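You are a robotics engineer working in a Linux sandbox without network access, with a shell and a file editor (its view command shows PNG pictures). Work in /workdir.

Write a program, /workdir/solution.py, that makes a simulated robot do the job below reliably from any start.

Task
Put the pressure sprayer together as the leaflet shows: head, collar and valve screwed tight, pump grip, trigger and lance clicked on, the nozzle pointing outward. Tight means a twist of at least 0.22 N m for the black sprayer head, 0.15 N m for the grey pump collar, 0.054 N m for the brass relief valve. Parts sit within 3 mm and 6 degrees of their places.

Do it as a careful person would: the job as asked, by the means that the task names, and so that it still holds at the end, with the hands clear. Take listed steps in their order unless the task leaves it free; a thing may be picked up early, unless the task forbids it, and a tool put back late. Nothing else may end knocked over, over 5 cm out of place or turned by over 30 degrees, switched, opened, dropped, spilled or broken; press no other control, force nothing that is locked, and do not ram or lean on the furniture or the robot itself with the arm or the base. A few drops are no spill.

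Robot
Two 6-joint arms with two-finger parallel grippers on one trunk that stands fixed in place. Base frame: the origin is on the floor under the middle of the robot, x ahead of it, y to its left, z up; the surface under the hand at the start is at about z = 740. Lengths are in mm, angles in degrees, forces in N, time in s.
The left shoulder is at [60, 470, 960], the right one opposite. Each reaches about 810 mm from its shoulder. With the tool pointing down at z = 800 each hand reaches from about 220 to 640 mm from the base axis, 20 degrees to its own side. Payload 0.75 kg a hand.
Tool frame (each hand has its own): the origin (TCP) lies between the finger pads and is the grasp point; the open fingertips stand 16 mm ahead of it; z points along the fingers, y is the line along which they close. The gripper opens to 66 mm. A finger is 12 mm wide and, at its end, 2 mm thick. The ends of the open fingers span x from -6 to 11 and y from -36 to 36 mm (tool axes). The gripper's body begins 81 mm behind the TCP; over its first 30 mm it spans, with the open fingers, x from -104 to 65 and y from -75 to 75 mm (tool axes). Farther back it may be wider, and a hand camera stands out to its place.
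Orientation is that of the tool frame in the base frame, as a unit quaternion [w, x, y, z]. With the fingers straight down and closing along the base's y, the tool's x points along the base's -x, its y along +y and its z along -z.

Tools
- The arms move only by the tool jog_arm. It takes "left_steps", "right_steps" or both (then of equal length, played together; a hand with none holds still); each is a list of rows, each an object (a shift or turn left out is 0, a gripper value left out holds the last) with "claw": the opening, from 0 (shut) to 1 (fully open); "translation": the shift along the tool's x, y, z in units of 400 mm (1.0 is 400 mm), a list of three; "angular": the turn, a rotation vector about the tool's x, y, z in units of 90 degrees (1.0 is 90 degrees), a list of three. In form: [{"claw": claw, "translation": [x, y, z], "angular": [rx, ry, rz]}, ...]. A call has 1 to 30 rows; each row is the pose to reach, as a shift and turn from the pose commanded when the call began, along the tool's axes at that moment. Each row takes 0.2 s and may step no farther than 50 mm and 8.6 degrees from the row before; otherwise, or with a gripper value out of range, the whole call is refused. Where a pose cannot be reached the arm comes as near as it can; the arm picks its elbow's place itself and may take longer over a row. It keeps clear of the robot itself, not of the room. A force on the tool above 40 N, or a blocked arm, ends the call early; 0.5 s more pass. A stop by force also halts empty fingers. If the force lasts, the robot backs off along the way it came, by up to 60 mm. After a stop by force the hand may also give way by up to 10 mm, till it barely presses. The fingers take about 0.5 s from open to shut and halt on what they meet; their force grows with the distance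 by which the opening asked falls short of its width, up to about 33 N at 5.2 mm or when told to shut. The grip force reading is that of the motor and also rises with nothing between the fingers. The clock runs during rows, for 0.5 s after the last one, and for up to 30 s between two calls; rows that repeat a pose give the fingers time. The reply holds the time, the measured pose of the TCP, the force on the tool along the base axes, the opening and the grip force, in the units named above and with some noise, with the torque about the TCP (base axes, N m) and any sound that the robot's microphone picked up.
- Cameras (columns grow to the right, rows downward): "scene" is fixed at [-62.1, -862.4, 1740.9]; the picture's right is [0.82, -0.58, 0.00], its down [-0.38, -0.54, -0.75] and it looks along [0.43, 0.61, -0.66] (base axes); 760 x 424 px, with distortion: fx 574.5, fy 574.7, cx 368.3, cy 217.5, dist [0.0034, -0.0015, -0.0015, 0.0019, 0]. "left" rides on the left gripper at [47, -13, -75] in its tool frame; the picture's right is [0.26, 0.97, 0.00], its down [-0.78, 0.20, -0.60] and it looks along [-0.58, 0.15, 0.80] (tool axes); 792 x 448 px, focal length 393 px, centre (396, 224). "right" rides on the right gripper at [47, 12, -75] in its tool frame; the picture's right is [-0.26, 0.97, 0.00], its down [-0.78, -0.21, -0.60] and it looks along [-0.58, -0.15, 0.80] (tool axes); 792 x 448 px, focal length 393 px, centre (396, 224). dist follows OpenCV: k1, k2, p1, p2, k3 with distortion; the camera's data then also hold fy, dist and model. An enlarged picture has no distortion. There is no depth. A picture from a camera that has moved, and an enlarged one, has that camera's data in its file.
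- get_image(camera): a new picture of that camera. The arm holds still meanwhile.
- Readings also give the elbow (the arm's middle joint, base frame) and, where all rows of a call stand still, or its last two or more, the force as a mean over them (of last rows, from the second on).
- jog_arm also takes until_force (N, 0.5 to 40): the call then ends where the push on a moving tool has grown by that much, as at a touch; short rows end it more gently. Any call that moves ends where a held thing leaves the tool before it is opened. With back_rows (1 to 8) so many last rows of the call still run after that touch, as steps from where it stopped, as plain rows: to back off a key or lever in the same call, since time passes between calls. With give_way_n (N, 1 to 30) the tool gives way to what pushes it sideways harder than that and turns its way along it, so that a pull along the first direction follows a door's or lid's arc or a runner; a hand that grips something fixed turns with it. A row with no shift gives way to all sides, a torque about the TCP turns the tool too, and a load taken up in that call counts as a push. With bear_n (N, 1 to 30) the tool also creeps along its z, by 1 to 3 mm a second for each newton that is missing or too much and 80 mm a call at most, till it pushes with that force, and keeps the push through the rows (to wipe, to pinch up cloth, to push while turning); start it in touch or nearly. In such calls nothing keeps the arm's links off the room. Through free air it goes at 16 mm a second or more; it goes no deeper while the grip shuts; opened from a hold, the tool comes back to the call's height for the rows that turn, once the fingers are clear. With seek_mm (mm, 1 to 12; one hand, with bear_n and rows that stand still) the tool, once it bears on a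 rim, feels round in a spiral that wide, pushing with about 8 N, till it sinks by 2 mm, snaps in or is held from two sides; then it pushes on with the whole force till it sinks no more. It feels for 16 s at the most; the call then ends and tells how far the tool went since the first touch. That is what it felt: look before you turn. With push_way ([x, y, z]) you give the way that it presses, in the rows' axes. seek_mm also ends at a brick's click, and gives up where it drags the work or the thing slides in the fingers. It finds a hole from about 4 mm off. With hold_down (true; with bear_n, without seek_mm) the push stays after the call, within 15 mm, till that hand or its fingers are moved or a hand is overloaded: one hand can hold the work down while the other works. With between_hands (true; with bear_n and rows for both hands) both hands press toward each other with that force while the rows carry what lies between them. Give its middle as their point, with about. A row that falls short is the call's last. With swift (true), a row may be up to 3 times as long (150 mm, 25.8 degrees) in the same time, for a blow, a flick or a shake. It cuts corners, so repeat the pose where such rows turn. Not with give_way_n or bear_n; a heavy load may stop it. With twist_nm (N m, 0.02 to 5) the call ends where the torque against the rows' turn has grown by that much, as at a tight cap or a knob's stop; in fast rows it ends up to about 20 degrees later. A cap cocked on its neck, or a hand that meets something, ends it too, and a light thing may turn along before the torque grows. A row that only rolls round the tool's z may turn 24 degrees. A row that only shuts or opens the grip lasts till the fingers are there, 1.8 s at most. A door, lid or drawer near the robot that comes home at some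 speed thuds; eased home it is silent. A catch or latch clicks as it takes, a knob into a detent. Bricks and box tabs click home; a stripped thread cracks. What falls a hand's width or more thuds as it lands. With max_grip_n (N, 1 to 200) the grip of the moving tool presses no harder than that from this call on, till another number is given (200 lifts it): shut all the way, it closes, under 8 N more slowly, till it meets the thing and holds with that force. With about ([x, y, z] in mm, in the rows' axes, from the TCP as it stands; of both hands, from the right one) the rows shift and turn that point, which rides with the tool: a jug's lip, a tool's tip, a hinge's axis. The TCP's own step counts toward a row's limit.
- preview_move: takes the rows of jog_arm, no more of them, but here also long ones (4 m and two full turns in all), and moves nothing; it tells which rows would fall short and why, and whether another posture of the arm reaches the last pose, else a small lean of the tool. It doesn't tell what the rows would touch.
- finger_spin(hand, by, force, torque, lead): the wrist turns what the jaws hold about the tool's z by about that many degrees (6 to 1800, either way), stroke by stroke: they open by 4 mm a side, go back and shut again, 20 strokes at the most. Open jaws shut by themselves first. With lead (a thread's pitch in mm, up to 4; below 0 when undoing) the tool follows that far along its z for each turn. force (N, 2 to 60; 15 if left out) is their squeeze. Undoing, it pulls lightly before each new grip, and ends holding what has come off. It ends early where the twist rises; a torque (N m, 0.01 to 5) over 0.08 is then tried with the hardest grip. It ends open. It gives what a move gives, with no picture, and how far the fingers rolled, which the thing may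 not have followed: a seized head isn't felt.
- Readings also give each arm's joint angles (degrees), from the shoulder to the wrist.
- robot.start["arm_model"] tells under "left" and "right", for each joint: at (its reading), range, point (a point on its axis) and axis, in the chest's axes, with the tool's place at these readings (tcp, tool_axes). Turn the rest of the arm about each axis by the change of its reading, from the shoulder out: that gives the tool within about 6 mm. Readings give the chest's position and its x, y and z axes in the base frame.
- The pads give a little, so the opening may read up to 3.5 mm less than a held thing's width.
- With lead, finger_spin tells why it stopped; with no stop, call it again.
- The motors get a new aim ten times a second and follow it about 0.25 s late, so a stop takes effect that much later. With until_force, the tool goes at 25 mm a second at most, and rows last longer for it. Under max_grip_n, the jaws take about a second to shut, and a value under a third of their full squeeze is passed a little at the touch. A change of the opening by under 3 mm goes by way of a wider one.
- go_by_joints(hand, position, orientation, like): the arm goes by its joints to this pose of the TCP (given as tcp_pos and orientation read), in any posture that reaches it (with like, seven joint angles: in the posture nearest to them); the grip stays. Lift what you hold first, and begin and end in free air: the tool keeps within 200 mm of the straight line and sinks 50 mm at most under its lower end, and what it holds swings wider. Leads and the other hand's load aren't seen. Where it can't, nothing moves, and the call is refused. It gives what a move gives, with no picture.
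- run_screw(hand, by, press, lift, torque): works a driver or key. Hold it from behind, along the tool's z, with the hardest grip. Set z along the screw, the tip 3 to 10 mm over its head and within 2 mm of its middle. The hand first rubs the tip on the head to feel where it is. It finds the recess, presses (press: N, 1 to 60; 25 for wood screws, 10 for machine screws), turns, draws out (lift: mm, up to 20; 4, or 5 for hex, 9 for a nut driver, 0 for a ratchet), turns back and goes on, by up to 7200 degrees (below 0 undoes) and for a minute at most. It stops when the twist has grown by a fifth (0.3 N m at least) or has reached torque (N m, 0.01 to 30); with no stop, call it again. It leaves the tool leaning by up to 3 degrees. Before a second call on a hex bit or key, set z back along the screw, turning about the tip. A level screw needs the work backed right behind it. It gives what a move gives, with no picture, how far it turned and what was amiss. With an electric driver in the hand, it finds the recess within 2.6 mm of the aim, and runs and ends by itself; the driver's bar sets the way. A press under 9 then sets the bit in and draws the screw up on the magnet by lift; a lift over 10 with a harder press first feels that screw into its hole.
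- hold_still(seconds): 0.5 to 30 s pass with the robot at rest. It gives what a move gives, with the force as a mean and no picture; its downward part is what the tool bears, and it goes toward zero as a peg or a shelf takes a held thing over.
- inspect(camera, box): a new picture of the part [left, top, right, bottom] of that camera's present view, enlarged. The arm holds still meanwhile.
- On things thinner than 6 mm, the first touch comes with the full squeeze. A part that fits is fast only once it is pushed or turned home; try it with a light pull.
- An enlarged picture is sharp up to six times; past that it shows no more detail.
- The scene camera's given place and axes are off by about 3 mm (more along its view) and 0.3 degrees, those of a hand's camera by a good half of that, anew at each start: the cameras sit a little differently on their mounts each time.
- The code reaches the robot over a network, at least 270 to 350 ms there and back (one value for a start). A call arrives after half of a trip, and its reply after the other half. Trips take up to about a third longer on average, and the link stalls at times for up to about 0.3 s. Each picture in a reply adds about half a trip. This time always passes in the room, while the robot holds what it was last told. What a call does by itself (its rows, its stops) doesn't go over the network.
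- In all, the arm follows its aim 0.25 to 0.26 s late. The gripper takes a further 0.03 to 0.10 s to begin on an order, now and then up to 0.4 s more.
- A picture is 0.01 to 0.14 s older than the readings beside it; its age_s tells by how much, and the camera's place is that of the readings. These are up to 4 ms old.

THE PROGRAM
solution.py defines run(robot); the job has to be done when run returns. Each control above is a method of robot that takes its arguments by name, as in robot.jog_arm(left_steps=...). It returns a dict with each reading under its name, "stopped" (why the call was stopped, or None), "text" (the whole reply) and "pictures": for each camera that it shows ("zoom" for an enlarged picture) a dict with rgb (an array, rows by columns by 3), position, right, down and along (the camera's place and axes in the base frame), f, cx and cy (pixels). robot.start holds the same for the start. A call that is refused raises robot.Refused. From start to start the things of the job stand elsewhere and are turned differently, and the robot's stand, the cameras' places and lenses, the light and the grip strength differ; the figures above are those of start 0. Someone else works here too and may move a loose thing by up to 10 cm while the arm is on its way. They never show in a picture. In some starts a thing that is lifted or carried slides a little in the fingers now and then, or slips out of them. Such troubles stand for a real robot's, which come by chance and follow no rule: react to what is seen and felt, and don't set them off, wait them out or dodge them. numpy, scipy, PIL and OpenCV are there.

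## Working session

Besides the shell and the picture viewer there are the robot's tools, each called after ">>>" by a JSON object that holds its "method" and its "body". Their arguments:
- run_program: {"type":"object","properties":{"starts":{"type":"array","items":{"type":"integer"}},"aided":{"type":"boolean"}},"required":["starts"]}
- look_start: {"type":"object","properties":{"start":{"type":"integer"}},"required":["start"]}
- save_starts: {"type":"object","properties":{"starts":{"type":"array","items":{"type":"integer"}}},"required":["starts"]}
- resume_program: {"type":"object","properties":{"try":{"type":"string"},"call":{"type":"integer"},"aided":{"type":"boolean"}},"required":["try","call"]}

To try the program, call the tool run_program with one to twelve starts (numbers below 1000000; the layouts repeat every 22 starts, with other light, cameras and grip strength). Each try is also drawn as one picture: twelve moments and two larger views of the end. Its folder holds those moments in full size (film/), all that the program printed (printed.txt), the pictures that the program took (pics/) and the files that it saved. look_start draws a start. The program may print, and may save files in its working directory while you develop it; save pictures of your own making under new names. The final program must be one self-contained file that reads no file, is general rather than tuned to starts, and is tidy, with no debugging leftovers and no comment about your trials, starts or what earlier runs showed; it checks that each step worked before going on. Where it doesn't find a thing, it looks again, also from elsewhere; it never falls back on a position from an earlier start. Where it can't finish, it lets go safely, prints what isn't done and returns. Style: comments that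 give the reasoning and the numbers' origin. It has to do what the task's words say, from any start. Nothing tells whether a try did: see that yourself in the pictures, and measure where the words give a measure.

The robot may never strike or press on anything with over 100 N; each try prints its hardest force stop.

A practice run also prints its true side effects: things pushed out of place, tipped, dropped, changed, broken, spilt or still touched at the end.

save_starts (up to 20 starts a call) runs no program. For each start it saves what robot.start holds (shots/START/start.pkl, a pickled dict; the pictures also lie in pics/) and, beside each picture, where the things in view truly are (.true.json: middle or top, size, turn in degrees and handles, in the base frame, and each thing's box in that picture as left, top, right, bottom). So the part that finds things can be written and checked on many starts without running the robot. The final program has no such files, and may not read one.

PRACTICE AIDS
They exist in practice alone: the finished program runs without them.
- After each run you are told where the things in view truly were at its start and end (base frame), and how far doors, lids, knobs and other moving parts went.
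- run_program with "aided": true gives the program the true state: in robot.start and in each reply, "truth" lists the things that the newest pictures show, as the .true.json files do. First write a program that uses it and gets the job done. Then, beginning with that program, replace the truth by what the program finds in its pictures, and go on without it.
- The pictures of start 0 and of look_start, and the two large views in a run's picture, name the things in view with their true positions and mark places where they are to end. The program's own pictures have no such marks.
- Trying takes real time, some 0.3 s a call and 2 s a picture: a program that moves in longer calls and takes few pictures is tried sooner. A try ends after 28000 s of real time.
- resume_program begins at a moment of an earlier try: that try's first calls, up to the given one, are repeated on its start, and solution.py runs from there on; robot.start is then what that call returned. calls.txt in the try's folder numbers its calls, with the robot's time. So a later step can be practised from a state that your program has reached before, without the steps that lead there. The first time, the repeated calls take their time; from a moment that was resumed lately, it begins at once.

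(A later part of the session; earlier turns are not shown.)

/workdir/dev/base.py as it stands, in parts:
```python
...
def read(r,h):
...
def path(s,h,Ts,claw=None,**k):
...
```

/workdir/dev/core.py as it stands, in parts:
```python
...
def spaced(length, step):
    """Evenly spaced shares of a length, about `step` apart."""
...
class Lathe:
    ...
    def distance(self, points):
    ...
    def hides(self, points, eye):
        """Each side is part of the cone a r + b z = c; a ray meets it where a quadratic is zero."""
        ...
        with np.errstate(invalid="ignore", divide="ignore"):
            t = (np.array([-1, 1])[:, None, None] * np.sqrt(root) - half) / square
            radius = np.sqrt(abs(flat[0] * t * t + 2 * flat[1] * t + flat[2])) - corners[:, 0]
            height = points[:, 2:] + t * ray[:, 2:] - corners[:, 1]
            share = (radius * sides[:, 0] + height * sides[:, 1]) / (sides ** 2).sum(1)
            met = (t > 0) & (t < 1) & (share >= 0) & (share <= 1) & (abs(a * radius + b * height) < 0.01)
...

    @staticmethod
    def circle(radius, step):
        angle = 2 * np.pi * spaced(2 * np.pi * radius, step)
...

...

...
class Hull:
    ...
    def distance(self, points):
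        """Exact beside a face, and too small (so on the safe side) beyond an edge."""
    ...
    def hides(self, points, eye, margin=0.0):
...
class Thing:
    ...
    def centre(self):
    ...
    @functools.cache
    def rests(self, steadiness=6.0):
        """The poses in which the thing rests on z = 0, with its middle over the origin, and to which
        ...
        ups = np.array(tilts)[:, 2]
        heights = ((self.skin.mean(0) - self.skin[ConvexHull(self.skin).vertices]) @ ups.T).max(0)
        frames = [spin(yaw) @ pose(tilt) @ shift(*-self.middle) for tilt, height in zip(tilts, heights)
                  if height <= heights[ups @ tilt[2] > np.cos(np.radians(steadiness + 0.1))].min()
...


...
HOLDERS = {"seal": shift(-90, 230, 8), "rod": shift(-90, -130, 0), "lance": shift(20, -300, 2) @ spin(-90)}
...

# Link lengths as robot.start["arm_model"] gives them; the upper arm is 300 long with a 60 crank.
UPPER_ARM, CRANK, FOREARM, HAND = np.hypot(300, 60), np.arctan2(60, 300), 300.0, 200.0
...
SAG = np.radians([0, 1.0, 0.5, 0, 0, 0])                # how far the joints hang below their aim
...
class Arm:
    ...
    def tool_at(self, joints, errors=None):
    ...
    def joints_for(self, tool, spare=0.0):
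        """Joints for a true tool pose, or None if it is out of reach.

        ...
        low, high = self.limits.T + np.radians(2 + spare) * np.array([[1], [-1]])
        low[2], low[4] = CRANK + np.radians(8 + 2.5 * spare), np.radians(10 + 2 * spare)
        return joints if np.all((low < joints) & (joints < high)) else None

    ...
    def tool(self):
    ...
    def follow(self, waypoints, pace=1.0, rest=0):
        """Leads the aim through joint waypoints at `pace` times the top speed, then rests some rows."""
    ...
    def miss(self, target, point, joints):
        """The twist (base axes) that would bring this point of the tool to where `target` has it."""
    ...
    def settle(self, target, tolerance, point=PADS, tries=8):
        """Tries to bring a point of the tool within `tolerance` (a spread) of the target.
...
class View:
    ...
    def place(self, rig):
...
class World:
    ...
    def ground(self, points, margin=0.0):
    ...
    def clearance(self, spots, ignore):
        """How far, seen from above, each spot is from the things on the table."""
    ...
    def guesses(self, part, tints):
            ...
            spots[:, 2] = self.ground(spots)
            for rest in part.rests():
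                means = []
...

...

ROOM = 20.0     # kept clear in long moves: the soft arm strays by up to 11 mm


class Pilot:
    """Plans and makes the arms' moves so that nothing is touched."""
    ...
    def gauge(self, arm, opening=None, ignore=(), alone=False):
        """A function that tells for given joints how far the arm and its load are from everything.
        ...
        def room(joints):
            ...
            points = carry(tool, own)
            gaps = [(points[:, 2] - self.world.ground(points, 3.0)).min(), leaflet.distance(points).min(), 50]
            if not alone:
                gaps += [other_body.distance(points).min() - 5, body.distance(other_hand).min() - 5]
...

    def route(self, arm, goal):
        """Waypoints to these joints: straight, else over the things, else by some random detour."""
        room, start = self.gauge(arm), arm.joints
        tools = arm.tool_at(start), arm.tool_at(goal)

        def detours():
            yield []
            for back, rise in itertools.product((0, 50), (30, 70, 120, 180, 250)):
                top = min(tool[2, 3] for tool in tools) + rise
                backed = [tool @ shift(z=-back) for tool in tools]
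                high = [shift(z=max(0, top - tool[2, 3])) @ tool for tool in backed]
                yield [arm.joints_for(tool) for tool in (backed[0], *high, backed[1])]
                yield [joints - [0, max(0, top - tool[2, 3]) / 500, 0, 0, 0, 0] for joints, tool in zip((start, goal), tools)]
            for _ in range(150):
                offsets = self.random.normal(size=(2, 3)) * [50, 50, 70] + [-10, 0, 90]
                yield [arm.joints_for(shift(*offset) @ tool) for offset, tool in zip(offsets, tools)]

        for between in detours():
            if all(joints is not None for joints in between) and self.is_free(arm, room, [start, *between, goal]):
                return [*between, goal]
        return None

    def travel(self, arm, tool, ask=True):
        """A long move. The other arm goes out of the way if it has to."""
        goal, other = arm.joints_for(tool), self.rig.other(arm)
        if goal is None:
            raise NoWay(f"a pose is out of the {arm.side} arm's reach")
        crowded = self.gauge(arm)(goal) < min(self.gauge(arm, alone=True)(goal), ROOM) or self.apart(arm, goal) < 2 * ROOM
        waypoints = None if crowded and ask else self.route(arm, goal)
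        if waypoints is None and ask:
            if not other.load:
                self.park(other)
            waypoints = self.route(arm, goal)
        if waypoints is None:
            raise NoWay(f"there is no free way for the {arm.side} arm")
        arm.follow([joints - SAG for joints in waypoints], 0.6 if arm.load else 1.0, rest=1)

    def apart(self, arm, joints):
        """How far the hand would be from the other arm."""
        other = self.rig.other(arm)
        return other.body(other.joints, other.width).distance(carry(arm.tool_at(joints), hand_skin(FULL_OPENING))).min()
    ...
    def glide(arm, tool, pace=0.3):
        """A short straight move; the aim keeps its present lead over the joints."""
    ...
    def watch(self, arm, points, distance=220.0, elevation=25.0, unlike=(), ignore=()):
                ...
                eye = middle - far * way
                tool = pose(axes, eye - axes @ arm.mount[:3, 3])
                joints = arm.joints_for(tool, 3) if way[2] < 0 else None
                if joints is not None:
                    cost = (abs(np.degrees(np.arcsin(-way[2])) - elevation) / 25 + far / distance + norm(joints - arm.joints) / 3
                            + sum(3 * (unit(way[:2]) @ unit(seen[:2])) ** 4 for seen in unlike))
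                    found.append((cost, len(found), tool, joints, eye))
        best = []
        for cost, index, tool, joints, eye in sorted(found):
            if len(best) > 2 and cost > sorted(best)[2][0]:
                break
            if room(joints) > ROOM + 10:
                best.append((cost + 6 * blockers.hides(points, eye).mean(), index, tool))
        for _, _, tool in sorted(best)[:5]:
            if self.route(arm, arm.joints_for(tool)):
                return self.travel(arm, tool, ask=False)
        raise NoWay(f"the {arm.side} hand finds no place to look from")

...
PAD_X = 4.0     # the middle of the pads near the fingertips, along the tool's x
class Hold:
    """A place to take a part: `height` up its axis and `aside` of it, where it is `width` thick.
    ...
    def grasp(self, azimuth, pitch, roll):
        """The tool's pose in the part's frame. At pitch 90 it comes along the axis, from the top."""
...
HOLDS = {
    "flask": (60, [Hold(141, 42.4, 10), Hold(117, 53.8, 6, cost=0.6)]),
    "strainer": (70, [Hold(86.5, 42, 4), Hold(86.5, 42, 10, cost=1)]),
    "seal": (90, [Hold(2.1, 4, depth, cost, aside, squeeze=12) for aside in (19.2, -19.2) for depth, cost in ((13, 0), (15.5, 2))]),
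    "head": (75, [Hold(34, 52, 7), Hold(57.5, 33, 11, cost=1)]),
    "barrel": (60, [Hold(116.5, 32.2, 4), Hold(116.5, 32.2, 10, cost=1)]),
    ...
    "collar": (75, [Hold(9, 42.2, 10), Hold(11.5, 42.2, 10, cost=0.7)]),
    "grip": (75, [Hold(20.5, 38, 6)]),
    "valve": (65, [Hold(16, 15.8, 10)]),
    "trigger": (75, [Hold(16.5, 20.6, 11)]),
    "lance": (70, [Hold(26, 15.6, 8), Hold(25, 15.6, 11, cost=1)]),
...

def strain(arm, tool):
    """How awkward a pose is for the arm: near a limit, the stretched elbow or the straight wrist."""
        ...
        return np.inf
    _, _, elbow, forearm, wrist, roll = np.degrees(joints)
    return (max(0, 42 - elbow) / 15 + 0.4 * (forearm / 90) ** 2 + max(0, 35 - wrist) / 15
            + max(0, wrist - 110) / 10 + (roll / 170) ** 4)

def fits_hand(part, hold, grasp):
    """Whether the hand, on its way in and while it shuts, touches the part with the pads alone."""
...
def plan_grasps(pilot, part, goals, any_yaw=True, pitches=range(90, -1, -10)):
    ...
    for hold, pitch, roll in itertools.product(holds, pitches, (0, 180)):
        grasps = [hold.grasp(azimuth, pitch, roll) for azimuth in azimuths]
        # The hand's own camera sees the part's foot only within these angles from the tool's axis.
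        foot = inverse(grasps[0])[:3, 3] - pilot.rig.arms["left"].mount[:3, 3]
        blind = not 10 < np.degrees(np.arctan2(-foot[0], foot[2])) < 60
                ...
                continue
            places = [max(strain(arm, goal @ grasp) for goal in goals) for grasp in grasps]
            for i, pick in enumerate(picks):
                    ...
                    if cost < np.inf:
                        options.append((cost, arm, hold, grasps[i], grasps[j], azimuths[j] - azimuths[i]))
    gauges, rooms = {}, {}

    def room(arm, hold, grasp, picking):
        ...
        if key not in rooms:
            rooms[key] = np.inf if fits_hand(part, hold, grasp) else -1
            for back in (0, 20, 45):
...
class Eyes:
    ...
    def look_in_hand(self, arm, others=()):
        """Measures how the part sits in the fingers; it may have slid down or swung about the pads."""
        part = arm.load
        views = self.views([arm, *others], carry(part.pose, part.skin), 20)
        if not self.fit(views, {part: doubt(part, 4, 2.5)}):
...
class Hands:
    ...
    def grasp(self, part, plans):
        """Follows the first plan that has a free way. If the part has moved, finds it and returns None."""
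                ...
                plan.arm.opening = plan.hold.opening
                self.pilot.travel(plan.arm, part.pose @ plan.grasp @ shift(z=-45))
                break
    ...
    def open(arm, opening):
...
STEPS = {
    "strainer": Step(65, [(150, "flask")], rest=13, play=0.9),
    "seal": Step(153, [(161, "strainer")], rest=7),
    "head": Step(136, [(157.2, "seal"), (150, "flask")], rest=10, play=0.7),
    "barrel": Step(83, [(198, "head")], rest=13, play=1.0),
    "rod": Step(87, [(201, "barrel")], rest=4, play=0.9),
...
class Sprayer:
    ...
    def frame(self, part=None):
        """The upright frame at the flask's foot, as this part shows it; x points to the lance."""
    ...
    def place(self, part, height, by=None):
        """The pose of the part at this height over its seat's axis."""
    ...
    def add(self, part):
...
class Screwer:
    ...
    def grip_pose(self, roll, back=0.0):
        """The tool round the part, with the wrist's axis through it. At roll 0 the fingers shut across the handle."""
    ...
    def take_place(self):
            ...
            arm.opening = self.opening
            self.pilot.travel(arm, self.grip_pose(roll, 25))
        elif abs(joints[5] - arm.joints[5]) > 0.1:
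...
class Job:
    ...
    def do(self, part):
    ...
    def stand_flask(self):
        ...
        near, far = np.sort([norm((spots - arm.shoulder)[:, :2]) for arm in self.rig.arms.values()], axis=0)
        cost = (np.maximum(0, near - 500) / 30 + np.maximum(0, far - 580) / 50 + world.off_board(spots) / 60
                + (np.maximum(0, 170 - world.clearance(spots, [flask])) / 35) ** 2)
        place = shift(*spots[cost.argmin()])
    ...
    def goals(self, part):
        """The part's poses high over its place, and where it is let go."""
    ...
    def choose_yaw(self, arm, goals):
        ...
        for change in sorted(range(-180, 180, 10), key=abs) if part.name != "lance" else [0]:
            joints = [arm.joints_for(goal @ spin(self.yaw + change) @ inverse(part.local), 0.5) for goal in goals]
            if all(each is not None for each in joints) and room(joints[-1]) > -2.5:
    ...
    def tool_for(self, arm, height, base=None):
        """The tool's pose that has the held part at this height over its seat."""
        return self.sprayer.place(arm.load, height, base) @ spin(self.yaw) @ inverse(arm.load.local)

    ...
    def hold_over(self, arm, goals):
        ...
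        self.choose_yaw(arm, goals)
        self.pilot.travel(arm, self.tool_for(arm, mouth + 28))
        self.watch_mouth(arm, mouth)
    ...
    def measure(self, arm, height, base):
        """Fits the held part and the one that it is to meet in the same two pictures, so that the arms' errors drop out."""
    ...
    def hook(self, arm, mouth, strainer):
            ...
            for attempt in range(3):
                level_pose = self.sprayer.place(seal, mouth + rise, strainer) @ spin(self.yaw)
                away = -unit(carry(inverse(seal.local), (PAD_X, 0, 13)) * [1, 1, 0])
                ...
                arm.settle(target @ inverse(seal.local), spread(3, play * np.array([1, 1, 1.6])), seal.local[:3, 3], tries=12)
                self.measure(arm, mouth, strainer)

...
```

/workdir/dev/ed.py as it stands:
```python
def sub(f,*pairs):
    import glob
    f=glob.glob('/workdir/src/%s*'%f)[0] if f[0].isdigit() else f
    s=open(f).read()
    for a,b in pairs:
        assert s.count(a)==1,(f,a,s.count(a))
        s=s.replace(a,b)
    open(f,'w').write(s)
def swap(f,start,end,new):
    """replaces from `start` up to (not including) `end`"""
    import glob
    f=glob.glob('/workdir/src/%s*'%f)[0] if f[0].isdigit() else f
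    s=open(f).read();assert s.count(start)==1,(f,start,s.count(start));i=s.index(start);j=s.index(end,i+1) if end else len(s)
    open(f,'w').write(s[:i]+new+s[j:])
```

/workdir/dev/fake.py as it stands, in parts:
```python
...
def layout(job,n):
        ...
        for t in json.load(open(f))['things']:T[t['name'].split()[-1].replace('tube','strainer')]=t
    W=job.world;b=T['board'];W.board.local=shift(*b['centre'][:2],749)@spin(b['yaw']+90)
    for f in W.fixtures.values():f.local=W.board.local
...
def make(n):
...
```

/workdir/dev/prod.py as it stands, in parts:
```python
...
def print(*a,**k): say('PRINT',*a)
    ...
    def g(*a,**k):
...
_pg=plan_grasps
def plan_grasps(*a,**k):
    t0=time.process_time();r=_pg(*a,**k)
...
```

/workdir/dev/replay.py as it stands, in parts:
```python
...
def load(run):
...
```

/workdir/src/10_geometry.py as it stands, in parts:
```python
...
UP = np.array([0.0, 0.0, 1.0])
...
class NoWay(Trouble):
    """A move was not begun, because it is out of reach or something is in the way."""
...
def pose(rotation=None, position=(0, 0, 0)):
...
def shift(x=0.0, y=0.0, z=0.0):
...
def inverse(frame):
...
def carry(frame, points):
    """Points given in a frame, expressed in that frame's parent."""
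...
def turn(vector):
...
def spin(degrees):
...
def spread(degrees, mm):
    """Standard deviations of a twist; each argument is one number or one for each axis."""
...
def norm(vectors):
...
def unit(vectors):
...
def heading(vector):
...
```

```bash
cd /workdir; grep -n -B7 -A6 '!!' /tmp/fakea/out.txt | grep -v settle | cut -c1-170 | head -120
```

```text
211-[399 p0 32s] .release(L)
212-[403 p0 42s] watch(R 300 ignore=[flask]) ->  az112 el23 d303 
213-[403 p0 42s] locate([R,L]) ->  [290.  30. 740.] y0   
214-[403 p0 42s] plans plan(l c0.8 h86 pitch90 roll0 yaw0) plan(l c0.8 h86 pitch90 roll0 yaw15) cpu1
215-[403 p0 42s] grasp(strainer)
216-[408 p0 53s] grasp -> plan(l c0.8 h86 pitch90 roll0 yaw0) w41.0 q[-5. 29. 91.  0. 59. 21.] 
217-[409 p0 56s] hold_over(L)
218:[410 p0 62s] ..!! travel(R ask=False) NoWay there is no free way for the right arm
219-[410 p0 62s] PRINT strainer: there is no free way for the right arm
220-[410 p0 62s] recover(strainer regrasp=False)
221-[416 p0 71s] hold_over(L)
222:[417 p0 73s] ..!! travel(R ask=False) NoWay there is no free way for the right arm
223-[417 p0 73s] PRINT strainer: there is no free way for the right arm
224-[417 p0 73s] recover(strainer regrasp=True)
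225-[423 p0 83s] .put_aside(L)
226-[423 p0 83s] ..put(L)
227-[426 p0 91s] ...release(L)
228-[429 p0 96s] plans plan(l c0.9 h86 pitch70 roll180 yaw-255) plan(l c0.9 h86 pitch70 roll180 yaw-270) cpu1
--
398-[764 p0 823s] enter(R 182 head)
399-[765 p0 825s] .measure(R 182 head) ->  rel[ 1.2 -0.5  5. ] tilt0.0 
401-[769 p0 830s] .measure(R 182 head) ->  rel[ 0.3 -0.7 -4.5] tilt1.1 
402-[770 p0 832s] lower(R 0) ->  off[ 0.4 -0.5  1.1] tilt0.1 yaw-105 
403-[770 p0 832s] release(R)
404-[773 p0 837s] .turn_sprayer(120)
405:[774 p0 842s] ..!! travel(R) NoWay there is no free way for the right arm
406-[774 p0 842s] PRINT lance: there is no free way for the right arm
407-[774 p0 842s] recover(lance regrasp=False)
408-[781 p0 853s] .is_on_sprayer(lance)
409-[781 p0 853s] .is_on_sprayer -> False  
410-[781 p0 853s] .turn_sprayer(120)
411-[786 p0 871s] ..watch(L 310 20 ignore=[collar,flask,strainer,seal,head,barrel,rod,collar,grip,valve,trigger]) ->  az-112 el23 d313 
--
596-[1121 p0 739s] strokes(40.00 3) ->  M0.02 
597-[1121 p0 739s] .locate([L,R]) ->  [290. 120. 740.] y-77   
598-[1121 p0 739s] gap() -> 0.25  
599-[1142 p0 764s] tighten() -> 0.00  
600-[1142 p0 764s] .locate([L,R]) ->  [290. 120. 740.] y-77   
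601-[1142 p0 764s] gap() -> 0.00  
602-[1143 p0 766s] .turn_sprayer(200)
603:[1144 p0 772s] ..!! travel(L) NoWay there is no free way for the left arm
604-[1144 p0 772s] PRINT trigger: there is no free way for the left arm
605-[1144 p0 772s] recover(trigger regrasp=False)
606-[1151 p0 783s] .is_on_sprayer(trigger)
607-[1151 p0 783s] .is_on_sprayer -> False  
608-[1151 p0 783s] .turn_sprayer(200)
609:[1151 p0 783s] ..!! travel(L) NoWay there is no free way for the left arm
610-[1151 p0 783s] PRINT trigger: there is no free way for the left arm
611-[1151 p0 783s] recover(trigger regrasp=True)
612-[1158 p0 795s] .is_on_sprayer(trigger)
613-[1158 p0 795s] .is_on_sprayer -> False  
614-[1158 p0 795s] .turn_sprayer(200)
615-[1163 p0 811s] ..watch(R 310 20 ignore=[collar,flask,strainer,seal,head,barrel,rod,collar,grip,valve]) ->  az83 el24 d313 
--
984-[1854 p0 542s] .measure(R 229 rod) ->  rel[ 0.3 -0.  -4.7] tilt1.1 
985-[1855 p0 544s] lower(R 0) ->  off[0.2 0.6 0. ] tilt0.0 yaw60 
986-[1855 p0 544s] release(R)
987-[1858 p0 548s] plans plan(r c1.1 h16 pitch90 roll0 yaw165) plan(r c1.1 h16 pitch90 roll0 yaw150) cpu2
988-[1858 p0 548s] grasp(valve)
989-[1864 p0 560s] grasp -> plan(r c1.1 h16 pitch90 roll0 yaw165) w14.8 q[43. 41. 84. -0. 55.  3.] 
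990-[1865 p0 562s] hold_over(R)
991:[1867 p0 573s] ..!! travel(L ask=False) NoWay there is no free way for the left arm
992-[1867 p0 573s] PRINT valve: there is no free way for the left arm
993-[1867 p0 573s] recover(valve regrasp=False)
994-[1874 p0 585s] hold_over(R)
995-[1876 p0 592s] .watch(L 220 20 [valve]) ->  az-38 el24 d309 
996-[1876 p0 592s] .locate([L,R]) ->  [290. -30. 740.] y-96   
997-[1876 p0 592s] enter(R 182 head)
--
1280-[2415 p0 78s] plans plan(l c5.9 h2 pitch70 roll180 yaw240) plan(l c5.9 h2 pitch70 roll180 yaw60) cpu1
1281-[2415 p0 78s] grasp(seal)
1282-[2420 p0 88s] grasp -> plan(l c5.9 h2 pitch70 roll180 yaw240) w3.0 q[-35.  41.  87.  18.  65.  45.] 
1283-[2421 p0 91s] hold_over(L)
1284-[2424 p0 102s] .watch(R 220 20 [seal]) ->  az112 el23 d219 
1285-[2424 p0 102s] .locate([R,L]) ->  [ 290. -120.  740.] y0   
1286-[2424 p0 102s] hook(L 161 strainer)
1287:[2424 p0 102s] !! hook(L 161 strainer) NoWay a straight move leads out of the left arm's reach
1288-[2424 p0 102s] PRINT seal: a straight move leads out of the left arm's reach
1289-[2424 p0 102s] recover(seal regrasp=False)
1290-[2430 p0 112s] hold_over(L)
1291-[2432 p0 114s] .watch(R 220 20 [seal]) ->  az112 el23 d219 
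1292-[2432 p0 114s] .locate([R,L]) ->  [ 290. -120.  740.] y0   
1293-[2432 p0 114s] hook(L 161 strainer)
1294:[2432 p0 114s] !! hook(L 161 strainer) NoWay a straight move leads out of the left arm's reach
1295-[2432 p0 114s] PRINT seal: a straight move leads out of the left arm's reach
1296-[2432 p0 114s] recover(seal regrasp=True)
1297-[2438 p0 124s] .put_aside(L)
1298-[2438 p0 124s] ..put(L)
1299-[2441 p0 132s] ...release(L)
1300-[2444 p0 137s] plans plan(l c7.1 h2 pitch70 roll0 yaw240) plan(l c7.1 h2 pitch70 roll0 yaw225) cpu1
1301-[2444 p0 137s] grasp(seal)
1302-[2449 p0 147s] grasp -> plan(l c7.1 h2 pitch70 roll0 yaw240) w3.0 q[-47.  52.  66.   1.  42.  -3.] 
1303-[2450 p0 150s] hold_over(L)
1304-[2453 p0 165s] .watch(R 220 20 [seal]) ->  az157 el23 d222 
1305-[2453 p0 165s] .locate([R,L]) ->  [ 290. -120.  740.] y0   
1306-[2453 p0 165s] hook(L 161 strainer)
1307:[2453 p0 165s] !! hook(L 161 strainer) NoWay a straight move leads out of the left arm's reach
1308-[2453 p0 165s] PRINT seal: a straight move leads out of the left arm's reach
1309-[2453 p0 165s] recover(seal regrasp=False)
1310-[2459 p0 175s] hold_over(L)
1311-[2461 p0 178s] .watch(R 220 20 [seal]) ->  az157 el23 d222 
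1312-[2461 p0 178s] .locate([R,L]) ->  [ 290. -120.  740.] y0   
1313-[2461 p0 178s] hook(L 161 strainer)
1314:[2461 p0 178s] !! hook(L 161 strainer) NoWay a straight move leads out of the left arm's reach
1315-[2461 p0 178s] PRINT seal: a straight move leads out of the left arm's reach
1316-[2461 p0 178s] recover(seal regrasp=True)
1317-[2467 p0 188s] .put_aside(L)
1318-[2467 p0 188s] ..put(L)
1319-[2470 p0 197s] ...release(L)
1320-[2473 p0 202s] plans plan(l c7.1 h2 pitch70 roll0 yaw240) plan(l c7.1 h2 pitch70 roll0 yaw225) cpu1
1321-[2473 p0 202s] grasp(seal)
1322-[2479 p0 211s] grasp -> plan(l c7.1 h2 pitch70 roll0 yaw240) w3.0 q[-47.  52.  66.   1.  42.  -3.] 
1323-[2480 p0 213s] hold_over(L)
1324-[2483 p0 223s] .watch(R 220 20 [seal]) ->  az157 el23 d222 
1325-[2483 p0 223s] .locate([R,L]) ->  [ 290. -120.  740.] y0   
1326-[2483 p0 223s] hook(L 161 strainer)
1327:[2483 p0 223s] !! hook(L 161 strainer) NoWay a straight move leads out of the left arm's reach
1328-[2483 p0 223s] PRINT seal: a straight move leads out of the left arm's reach
1329-[2483 p0 223s] recover(seal regrasp=False)
1330-[2489 p0 233s] hold_over(L)
```

```bash
cd /workdir; ./py dev/mont.py 4 384 $(for i in 0 2 3 5 6 7 8 9 11 12 13 14 15 16 18 20; do echo shots/$i/pics/000_scene.png; done)
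```

```text
(no output)
```

View /workdir/v/m.png

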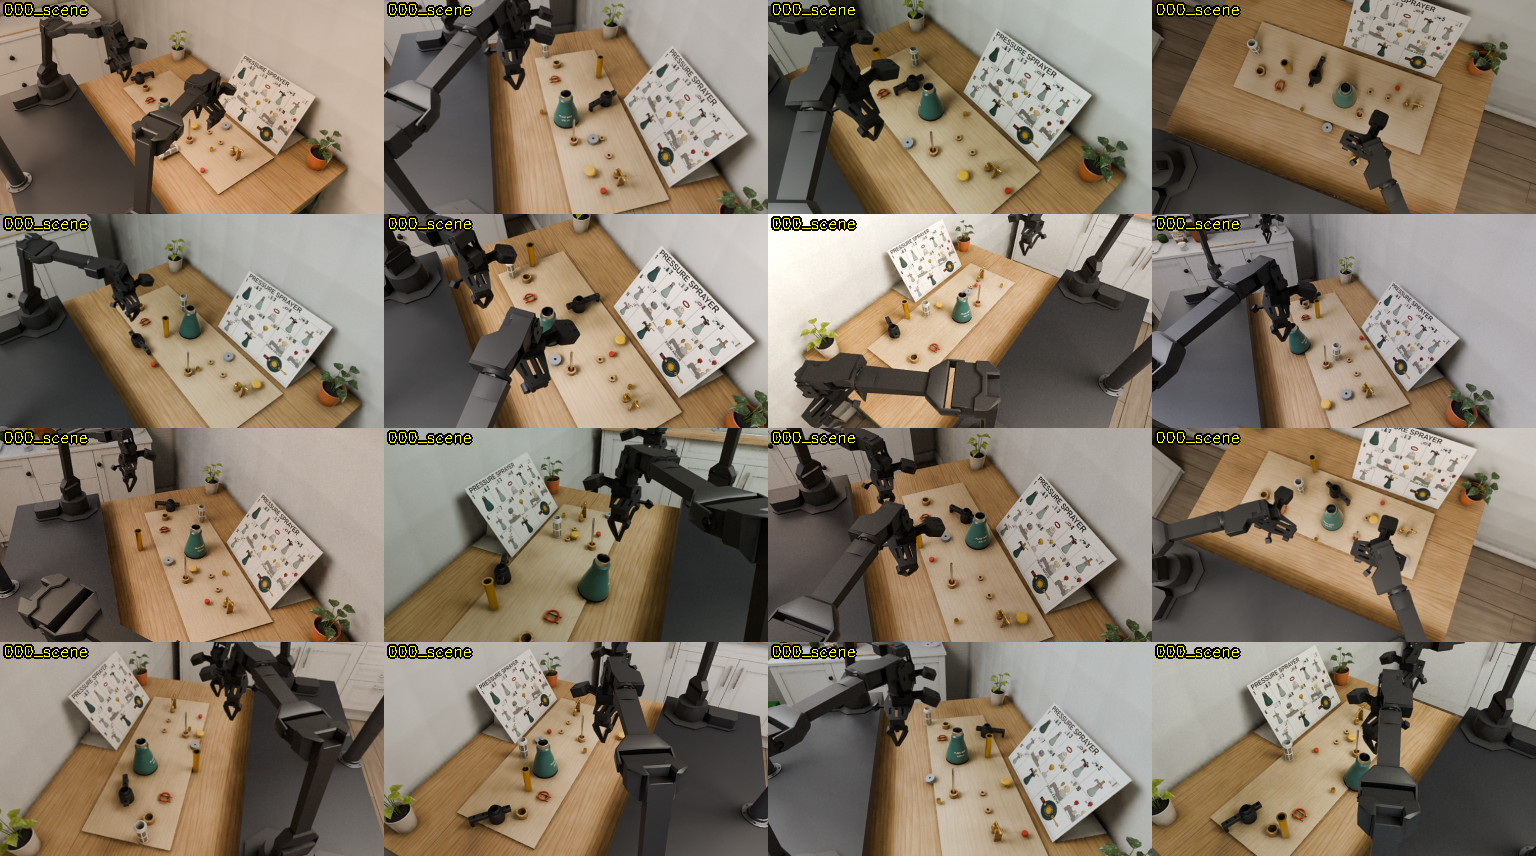

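```bash
cd /workdir; ./py - <<'E'
from ed import *
sub('25',('''        heights = ((self.skin.mean(0) - self.skin[ConvexHull(self.skin).vertices]) @ ups.T).max(0)
''','''        grid = np.array(list(itertools.product(*np.linspace(self.skin.min(0), self.skin.max(0), 30).T)))
        mass_centre = grid[self.shape.distance(grid) < 0].mean(0)
        heights = ((mass_centre - self.skin[ConvexHull(self.skin).vertices]) @ ups.T).max(0)
'''),('def rests(self, steadiness=6.0):','def rests(self, steadiness):'))
sub('55',('part.rests():','part.rests(4 if part.turned else 14):'))
sub('60',('''            gaps = [(points[:, 2] - self.world.ground(points, 3.0)).min(), leaflet.distance(points).min(), 50]
''','''            gaps = [(points[:, 2] - self.world.ground(points, 3.0)).min(), leaflet.distance(points).min(), 50,
                    points[:, 0].min() - POST_X, self.world.board.local[0, 3] + PLANTS_X - points[:, 0].max()]
'''),('ROOM = 20.0     # kept clear in long moves: the soft arm strays by up to 11 mm\n',
'''ROOM = 20.0         # kept clear in long moves: the soft arm strays by up to 11 mm
POST_X = -200.0     # the robot's own post stands behind this
PLANTS_X = 230.0    # pot plants stand farther than this beyond the board's middle
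'''))
swap('60','    @staticmethod\n    def is_free','    def travel','''    def route(self, arm, goal):
        """Waypoints to these joints: straight, else over the things, else by a random tree from each end."""
        room, start = self.gauge(arm), arm.joints
        tools = arm.tool_at(start), arm.tool_at(goal)
        gaps = room(start), room(goal)

        def is_free(*waypoints):
            """Close to its ends the path may come as near to things as the ends themselves do."""
            for a, b in zip(waypoints, waypoints[1:]):
                for joints in a + spaced(abs(b - a) @ LEVERS, 25) * (b - a):
                    allowed = [gap - 2 + 0.15 * norm((arm.tool_at(joints) - end)[:3, 3]) for end, gap in zip(tools, gaps)]
                    if room(joints) < min(ROOM, *allowed):
                        return False
            return True

        def detours():
            yield []
            for back, rise in itertools.product((0, 50), (30, 70, 120, 180, 250)):
                top = min(tool[2, 3] for tool in tools) + rise
                backed = [tool @ shift(z=-back) for tool in tools]
                high = [shift(z=max(0, top - tool[2, 3])) @ tool for tool in backed]
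                yield [arm.joints_for(tool) for tool in (backed[0], *high, backed[1])]
                yield [joints - [0, max(0, top - tool[2, 3]) / 500, 0, 0, 0, 0] for joints, tool in zip((start, goal), tools)]

        for between in detours():
            if all(joints is not None for joints in between) and is_free(start, *between, goal):
                return [*between, goal]
        trees = [[start]], [[goal]]         # each branch is listed as its whole path from the root
        for _ in range(400):
            wish = start + self.random.uniform() * (goal - start) + self.random.normal([0, -0.2, 0, 0, 0, 0], 0.35)
            if arm.joints_for(arm.tool_at(wish)) is not None and room(wish) > ROOM:
                branches = [min(tree, key=lambda path: abs(path[-1] - wish) @ LEVERS) for tree in trees]
                joined = [is_free(branch[-1], wish) for branch in branches]
                if all(joined):
                    return [*branches[0][1:], wish, *branches[1][::-1]]
                for tree, branch in itertools.compress(zip(trees, branches), joined):
                    tree.append([*branch, wish])
        return None

''')
sub('60',('PLANTS_X = 230.0    # pot plants stand farther than this beyond the board\'s middle\n','''PLANTS_X = 230.0    # pot plants stand farther than this beyond the board's middle
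LEVERS = np.array([600, 500, 400, 200, 200, 100])       # mm that the hand moves for a radian of each joint
'''),
('''        arm.follow([joints - SAG for joints in waypoints], 0.6 if arm.load else 1.0, rest=1)

''','''        self.fly(arm, waypoints)

    @staticmethod
    def fly(arm, waypoints):
        arm.follow([joints - SAG for joints in waypoints], 0.6 if arm.load else 1.0, rest=1)

    def approach(self, arm, tool, back):
        """Comes to `back` mm short of this pose; where it is tight there, the last stretch is slow and straight."""
        room, far = self.gauge(arm, alone=True), back
        while (arm.joints_for(tool @ shift(z=-far - 10)) is not None and far < back + 50
               and room(arm.joints_for(tool @ shift(z=-far), -2)) < 12):
            far += 10
        self.travel(arm, tool @ shift(z=-far))
        if far > back:
            arm.settle(tool @ shift(z=-far), spread(2, np.array([2, 2, 4])))
            self.glide(arm, tool @ shift(z=-back))

'''),
('+ sum(3 * (unit(way[:2]) @ unit(seen[:2])) ** 4 for seen in unlike))','+ sum(3 * (unit(way[:2]) @ seen[:2] / max(norm(seen[:2]), 0.4)) ** 4 for seen in unlike))'),
('found.append((cost, len(found), tool, joints, eye))','found.append((cost, len(found), joints, eye))'),
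('''                tool = pose(axes, eye - axes @ arm.mount[:3, 3])
                joints = arm.joints_for(tool, 3) if way[2] < 0 else None
''','''                joints = arm.joints_for(pose(axes, eye - axes @ arm.mount[:3, 3]), 3) if way[2] < 0 else None
'''))
swap('60','        best = []\n','        raise NoWay(f"the {arm.side} hand finds','''        best = []
        for cost, index, joints, eye in sorted(found):
            if len(best) > 4 and cost > sorted(best)[4][0]:
                break
            if room(joints) > ROOM + 10:
                best.append((cost + 6 * blockers.hides(points, eye).mean(), index, joints))
        for _, _, joints in sorted(best)[:5]:
            if waypoints := self.route(arm, joints):
                return self.fly(arm, waypoints)
''')
sub('75',('self.pilot.travel(plan.arm, part.pose @ plan.grasp @ shift(z=-45))','self.pilot.approach(plan.arm, part.pose @ plan.grasp, 45)'))
sub('85',('self.pilot.travel(arm, self.grip_pose(roll, 25))','self.pilot.approach(arm, target, 25)'))
sub('65',('def strain(arm, tool):','''def far_side(grasp):
    """In a ring's frame, the level direction from the pads that hold its wall to the opposite wall."""
    return -unit(carry(grasp, (PAD_X, 0, 13)) * [1, 1, 0])


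def arriving(part, grasp):
    """The tool's pose in the frame of the part's place. The seal arrives with its far side dipped."""
    return pose(turn(np.cross(UP, far_side(grasp)) * np.radians(12))) @ grasp if part.name == "seal" else grasp


def strain(arm, tool):'''),
('''        grasps = [hold.grasp(azimuth, pitch, roll) for azimuth in azimuths]
''','''        grasps = [hold.grasp(azimuth, pitch, roll) for azimuth in azimuths]
        arrivals = [arriving(part, grasp) for grasp in grasps]
'''),('for goal in goals) for grasp in grasps]','for goal in goals) for grasp in arrivals]'),('grasps[i], grasps[j], azimuths[j]','grasps[i], arrivals[j], azimuths[j]'),
('np.inf if fits_hand(part, hold, grasp) else -1','np.inf if not picking or fits_hand(part, hold, grasp) else -1'))
sub('90',('goal @ spin(self.yaw + change) @ inverse(part.local), 0.5)','goal @ spin(self.yaw + change) @ grasp, 0.5)'),
('''        part = arm.load
        room = self.pilot.gauge(arm, arm.width + 8''','''        part, grasp = arm.load, arriving(arm.load, inverse(arm.load.local))
        room = self.pilot.gauge(arm, arm.width + 8'''),
('@ spin(self.yaw) @ inverse(arm.load.local)','@ spin(self.yaw) @ arriving(arm.load, inverse(arm.load.local))'),
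('np.maximum(0, far - 580) / 50','np.maximum(0, far - 560) / 30'),('(np.maximum(0, 170 - world.clearance(spots, [flask])) / 35) ** 2)','(np.maximum(0, 160 - world.clearance(spots, [flask])) / 45) ** 3)'))
swap('90','''                level_pose = self''','''                self.measure(arm, mouth, strainer)''','''                away = (self.sprayer.frame() @ spin(self.yaw))[:3, :3] @ far_side(inverse(seal.local))
                target, middle = shift(*away * beyond) @ self.tool_for(arm, mouth + rise, strainer), seal.local[:3, 3]
                tolerance = spread(3, play * np.array([1, 1, 1.6]))
                if attempt == 0:
                    self.pilot.glide(arm, target)
                elif norm(arm.miss(target, middle, arm.joints) / tolerance) < 1.4:
                    break
                arm.settle(target, tolerance, middle, tries=12)
''')
sub('dev/fake.py',("b=T['board'];W.board.local=shift(*b['centre'][:2],749)@spin(b['yaw']+90)","k=next(k for k in('seal','rod') if k in T);W.board.local=shift(*(T[k]['centre'][:2]-HOLDERS[k][:2,3]),749)"))
E
./build dev/prod.py; (./py dev/fake.py a 0 1 2 3 4 5 6 7 8 9 10 & ./py dev/fake.py b 11 12 13 14 15 16 17 18 19 20 21; wait)
```

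```text
0 t860 cpu42 [306.  42.] []
11 t877 cpu53 [290. -40.] ['collar: there is no free way for the right arm']
1 t857 cpu43 [290.  30.] []
12 t922 cpu67 [308.  31.] []
2 t912 cpu44 [290.  80.] []
13 t880 cpu36 [290. -40.] []
3 t847 cpu30 [305.  30.] []
14 t844 cpu32 [291. -38.] []
4 t840 cpu32 [305. -30.] []
15 t848 cpu36 [280.  23.] []
5 t912 cpu69 [340.  70.] ['collar: there is no free way for the left arm']
16 t939 cpu51 [305.  30.] []
6 t857 cpu38 [290. -80.] []
17 t889 cpu40 [340.  70.] []
7 t856 cpu30 [287.  40.] []
8 t540 cpu17 [307.  34.] ['grip: no grasp reaches the grip where it lies', 'the grip would not go on in 6 attempts']
18 t860 cpu34 [292.  43.] []
9 t840 cpu27 [305. -30.] ['trigger: no grasp reaches the trigger where it lies', 'the trigger would not go on in 6 attempts']
19 t887 cpu29 [294.  24.] []
10 t871 cpu30 [305.  30.] []
20 t880 cpu37 [302. -30.] []
21 t822 cpu29 [340.  50.] []
```

```bash
cd /workdir; grep -h -B4 -A3 'NoWay' /tmp/fake?/out.txt | grep -v settle | cut -c1-170; cat > /tmp/t.py <<'E'
import sys;sys.argv=['','c']
src=open('/workdir/dev/fake.py').read().split("if __name__")[0];exec(src)
for n in(8,9):
    j=make(n);builtins.print(n,j.world.board.local[:2,3],[(p.name,p.centre.round()) for p in j.world.parts.values()])
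for n in range(22):
    j=make(n);builtins.print(n,[(p.name,round(d)) for p in j.world.parts.values() if (d:=min(norm((p.centre-a.shoulder)[:2]) for a in j.rig.arms.values()))>670],end=';')
E
./py /tmp/t.py
```

```text
[2092 p0 363s] plans plan(l c1.4 h9 pitch70 roll0 yaw-210) plan(r c1.6 h9 pitch70 roll0 yaw-90) cpu2
[2092 p0 363s] grasp(collar)
[2100 p0 383s] grasp -> plan(l c1.4 h9 pitch70 roll0 yaw-210) w41.2 q[-60.  66.  38.  20.  68. -72.] 
[2101 p0 385s] hold_over(L)
[2101 p0 385s] .!! travel(L) NoWay there is no free way for the left arm
[2101 p0 385s] PRINT collar: there is no free way for the left arm
[2101 p0 385s] recover(collar regrasp=False)
[2108 p0 397s] hold_over(L)
--
[169 p0 380s] plans plan(r c1.3 h9 pitch70 roll0 yaw-225) plan(r c1.3 h9 pitch70 roll0 yaw-240) cpu4
[169 p0 380s] grasp(collar)
[174 p0 393s] grasp -> plan(r c1.3 h9 pitch70 roll0 yaw-225) w41.2 q[54. 57. 57. -3. 47.  7.] 
[175 p0 395s] hold_over(R)
[176 p0 400s] .!! travel(R) NoWay there is no free way for the right arm
[176 p0 400s] PRINT collar: there is no free way for the right arm
[176 p0 400s] recover(collar regrasp=False)
[182 p0 410s] hold_over(R)
8 [562.  -6.] [('flask', array([488., -18., 824.])), ('strainer', array([636.,  86., 797.])), ('seal', array([472., 224., 759.])), ('head', array([696., 266., 780.])), ('barrel', array([702., 158., 808.])), ('rod', array([ 472., -136.,  820.])), ('collar', array([ 561., -184.,  758.])), ('grip', array([619.,   1., 764.])), ('valve', array([ 435., -338.,  763.])), ('trigger', array([ 554., -255.,  760.])), ('lance', array([ 582., -331.,  788.]))]
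9 [560. -60.] [('flask', array([379., -27., 815.])), ('strainer', array([ 531., -166.,  797.])), ('seal', array([470., 170., 759.])), ('head', array([541., 316., 780.])), ('barrel', array([539., 153., 808.])), ('rod', array([ 470., -190.,  820.])), ('collar', array([ 499., -357.,  758.])), ('grip', array([ 408., -371.,  764.])), ('valve', array([ 686., -164.,  763.])), ('trigger', array([693., -97., 760.])), ('lance', array([ 580., -385.,  788.]))]
0 [('barrel', 704), ('collar', 689)];1 [('trigger', 710)];2 [('head', 726), ('barrel', 697)];3 [('flask', 677), ('valve', 693)];4 [('head', 726)];5 [('head', 683)];6 [('collar', 689)];7 [('grip', 728)];8 [('strainer', 692), ('barrel', 714), ('grip', 730)];9 [('valve', 697), ('trigger', 735)];10 [('grip', 697)];11 [('valve', 681)];12 [('strainer', 679), ('head', 711)];13 [('flask', 704)];14 [('head', 733), ('barrel', 718), ('trigger', 672)];15 [];16 [('strainer', 749), ('collar', 689)];17 [('strainer', 758)];18 [('head', 705), ('barrel', 734), ('grip', 700)];19 [('barrel', 742)];20 [('strainer', 743), ('trigger', 704)];21 [('head', 744), ('trigger', 674)];
```

```bash
cd /workdir; cat > /tmp/t.py <<'E'
import sys;sys.argv=['','c']
src=open('/workdir/dev/fake.py').read().split("if __name__")[0];exec(src);P=builtins.print
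for n,name in((8,'grip'),(9,'trigger')):
    j=make(n);sp=j.sprayer;sp.flask.local=shift(305,34 if n==8 else -30,740)
    for p in list(j.world.parts.values())[1:]:
        if p.name==name:break
        p.local=sp.place(p,STEPS[p.name].seat);sp.add(p)
    hold=HOLDS[name][1][0];goals=j.goals(p);arm=j.rig.arms['left' if n==8 else 'right']
    for pitch in(50,45,40,35,30,20):
      for roll in(0,180):
        G=[hold.grasp(a,pitch,roll) for a in range(0,360,15)];room=j.pilot.gauge(arm,hold.opening,[p],True);room2=j.pilot.gauge(arm,hold.width+8,[p],True)
        f=lambda F,room:[(round(strain(arm,F@g),1),[None if (q:=arm.joints_for(F@g@shift(z=-b))) is None else round(room(q),1) for b in(0,45)]) for g in sorted(G,key=lambda g:strain(arm,F@g))[:2] if strain(arm,F@g)<99]
        P(name,pitch,roll,fits_hand(p,hold,G[0]),'pick',f(p.pose,room),'place',f(goals[1],room2),'hi',round(min(strain(arm,goals[0]@g) for g in G),1))
E
./py /tmp/t.py | sed 's/np.float64//g'
```

```text
grip 50 0 True pick [] place [((0.1), [(14.0), (37.8)]), ((0.1), [(13.3), (37.8)])] hi 0.0
grip 50 180 True pick [] place [((0.1), [(16.4), (38.0)]), ((0.1), [(16.4), (38.1)])] hi 0.1
grip 45 0 True pick [] place [((0.1), [(13.8), (37.3)]), ((0.1), [(13.8), (37.3)])] hi 0.1
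grip 45 180 True pick [] place [((0.1), [(16.8), (37.6)]), ((0.1), [(16.6), (37.3)])] hi 0.1
grip 40 0 True pick [] place [((0.2), [(13.9), (36.7)]), ((0.2), [(13.6), (36.7)])] hi 0.2
grip 40 180 True pick [((1.8), [(-9.0), (20.0)]), ((1.9), [(-9.0), (20.0)])] place [((0.1), [(17.7), (36.7)]), ((0.1), [(17.7), (36.7)])] hi 0.2
grip 35 0 True pick [] place [((0.3), [(14.3), (35.1)]), ((0.3), [(14.3), (35.1)])] hi 0.2
grip 35 180 True pick [] place [((0.2), [(19.0), (36.0)]), ((0.2), [(19.0), (36.0)])] hi 0.2
grip 30 0 True pick [] place [((0.3), [(15.1), (33.2)]), ((0.3), [(15.1), (33.2)])] hi 0.3
grip 30 180 True pick [] place [((0.2), [(19.1), (35.3)]), ((0.2), [(19.1), (35.3)])] hi 0.2
grip 20 0 True pick [] place [((0.4), [(17.4), (30.8)]), ((0.4), [(17.4), (30.8)])] hi 0.4
grip 20 180 True pick [] place [((0.2), [(19.3), (33.9)]), ((0.2), [(19.3), (33.9)])] hi 0.2
trigger 50 0 True pick [] place [((0.2), [(-1.7), (23.9)]), ((0.2), [(3.0), (34.7)])] hi 0.1
trigger 50 180 True pick [] place [((0.1), [(2.7), (35.4)]), ((0.1), [(-12.2), (-1.7)])] hi 0.1
trigger 45 0 True pick [] place [((0.2), [(-1.8), (23.4)]), ((0.2), [(3.1), (33.1)])] hi 0.2
trigger 45 180 True pick [] place [((0.1), [(2.4), (33.9)]), ((0.1), [(-13.1), (-1.8)])] hi 0.1
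trigger 40 0 True pick [] place [((0.3), [(5.0), (32.7)]), ((0.3), [(-11.6), (0.9)])] hi 0.3
trigger 40 180 True pick [((2.1), [(-9.7), (19.2)])] place [((0.1), [(-13.3), (-2.0)]), ((0.1), [(3.9), (31.6)])] hi 0.1
trigger 35 0 True pick [] place [((0.4), [(-13.5), (-8.9)]), ((0.4), [(3.1), (30.1)])] hi 0.3
trigger 35 180 True pick [((1.8), [(-23.6), (2.8)])] place [((0.1), [(3.5), (30.1)]), ((0.1), [(-13.5), (-8.9)])] hi 0.1
trigger 30 0 True pick [] place [((0.4), [(3.0), (28.7)]), ((0.4), [(-13.5), (-8.6)])] hi 0.4
trigger 30 180 True pick [] place [((0.1), [(3.0), (28.7)]), ((0.1), [(-13.5), (-8.0)])] hi 0.2
trigger 20 0 True pick [] place [((0.4), [(2.2), (26.2)]), ((0.4), [(-13.3), (-8.0)])] hi 0.4
trigger 20 180 True pick [] place [((0.2), [(1.6), (26.2)]), ((0.2), [(-13.0), (-8.5)])] hi 0.2
```

```bash
cd /workdir; ./py - <<'E'
from ed import *
import pickle;print(pickle.load(open('shots/0/start.pkl','rb'))['arm_model']['right']['range'])
sub('30',('''        low[2], low[4] = CRANK + np.radians(8 + 2.5 * spare), np.radians(10 + 2 * spare)
''','''        low[2], low[4] = CRANK + np.radians(8 + 2.5 * spare), np.radians(9 + 2 * spare)
        high[1] = self.limits[1, 1] - np.radians(0.7 + 0.3 * spare)      # the farthest parts need all of the shoulder
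'''))
sub('60',('gaps = room(start), room(goal)','gaps = min(room(start), 14), min(room(goal), 14)'))
sub('90',('self.tool_for(arm, mouth + 28)','self.tool_for(arm, mouth + 35)'))
swap('65','def plan_grasps','    gauges, rooms','''def plan_grasps(pilot, part, goals, any_yaw=True, pitches=(90, 80, 70, 60, 50, 45, 40, 35, 30, 20, 10, 0)):
    """The ways to take the part where it is and bring it to each goal, the best first."""
    options = []
    best_pitch, holds = HOLDS[part.name]
    for arm, hold, pitch, roll in itertools.product(pilot.rig.arms.values(), holds, pitches, (0, 180)):
        # A standing part is reached farthest straight from the shoulder, a lying one best from above.
        way = UP if abs(part.pose[2, 2]) < 0.8 else arm.shoulder - part.centre
        azimuths = np.arange(0, 360, 15) + heading(way @ part.pose[:3, :3])
        grasps = [hold.grasp(azimuth, pitch, roll) for azimuth in azimuths]
        picks = [strain(arm, part.pose @ grasp) if (part.pose @ grasp)[2, 2] < -0.25 else np.inf for grasp in grasps]
        if min(picks) == np.inf:
            continue
        arrivals = [arriving(part, grasp) for grasp in grasps]
        places = [max(strain(arm, goal @ grasp) for goal in goals) for grasp in arrivals]
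        # The hand's own camera sees the part's foot only within these angles from the tool's axis.
        foot = inverse(grasps[0])[:3, 3] - arm.mount[:3, 3]
        blind = not 10 < np.degrees(np.arctan2(-foot[0], foot[2])) < 60
        for i, pick in enumerate(picks):
            for j in range(len(grasps)) if any_yaw else [i]:
                cost = 0.5 * pick + places[j] + hold.cost + abs(pitch - best_pitch) / 40 + roll / 400 + 0.6 * blind
                if cost < np.inf:
                    options.append((cost, arm, hold, grasps[i], arrivals[j], azimuths[j] - azimuths[i]))
''')
sub('65',('[Hold(20.5, 38, 6)]','[Hold(20.5, 38, 6), Hold(21, 38, 12, cost=1)]'),('[Hold(16, 15.8, 10)]','[Hold(16, 15.8, 10), Hold(18, 15.8, 13, cost=1)]'),('[Hold(16.5, 20.6, 11)]','[Hold(16.5, 20.6, 11), Hold(16.5, 20.6, 13, cost=1)]'),
('''    _, _, elbow, forearm, wrist, roll = np.degrees(joints)
    return (max(0, 42 - elbow) / 15''','''    _, shoulder, elbow, forearm, wrist, roll = np.degrees(joints)
    return (max(0, shoulder - 68) / 3 + max(0, 42 - elbow) / 15'''),(''' ** 2 + max(0, 35 - wrist) / 15
            + max(0, wrist''',''' ** 2
            + max(0, 35 - wrist) / 15 + max(0, wrist'''))
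E
./build dev/prod.py; (./py dev/fake.py a 0 1 2 3 4 5 6 7 8 9 10 & ./py dev/fake.py b 11 12 13 14 15 16 17 18 19 20 21; wait) | tr '\n' ';'; grep -h 'grasp ->' /tmp/fake[ab]/out.txt | grep -E ' c[3-9]' | cut -d'>' -f2 | tr -s ' '; grep -c turn_sprayer /tmp/fake[ab]/out.txt
```

```text
[[-175.0, 175.0], [-104.0, 70.0], [0.0, 0.0], [2.0, 178.0], [-175.0, 175.0], [-105.0, 126.0], [-175.0, 175.0]]
11 t860 cpu28 [290. -40.] [];0 t878 cpu39 [306.  42.] [];12 t859 cpu27 [308.  31.] [];1 t843 cpu42 [290.  30.] [];13 t874 cpu32 [290. -40.] [];14 t820 cpu29 [291. -38.] [];2 t891 cpu43 [290.  80.] [];15 t824 cpu34 [280.  23.] [];3 t879 cpu30 [305.  30.] [];4 t870 cpu38 [305. -30.] [];16 t909 cpu49 [305.  30.] [];17 t895 cpu40 [340.  70.] [];5 t893 cpu61 [340.  70.] ['collar: there is no free way for the left arm'];18 t906 cpu44 [292.  43.] [];6 t867 cpu34 [290. -80.] [];19 t848 cpu30 [294.  24.] [];7 t841 cpu31 [287.  40.] [];20 t875 cpu29 [302. -30.] [];21 t832 cpu28 [340.  50.] [];8 t904 cpu62 [307.  34.] [];9 t838 cpu25 [305. -30.] [];10 t854 cpu28 [305.  30.] []; plan(r c3.8 h86 pitch20 roll180 yaw60) w41.0 q[ 35. 36. 100. 33. 43. -143.] 
 plan(r c3.2 h58 pitch40 roll180 yaw135) w32.0 q[ 41. 66. 41. -31. 28. -139.] 
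 plan(l c3.3 h2 pitch80 roll180 yaw-120) w3.0 q[ -24. 45. 77. -10. 52. -125.] 
 plan(l c3.2 h2 pitch80 roll0 yaw-30) w3.0 q[-22. 38. 90. -13. 50. 88.] 
 plan(l c3.1 h2 pitch80 roll180 yaw-90) w3.0 q[ -31. 43. 82. -10. 49. -124.] 
 plan(l c3.5 h2 pitch70 roll180 yaw-60) w3.0 q[ -31. 36. 98. -27. 36. -109.] 
 plan(l c3.1 h58 pitch40 roll180 yaw105) w32.0 q[-36. 67. 39. 33. 30. 137.] 
/tmp/fakea/out.txt:6
/tmp/fakeb/out.txt:3
```

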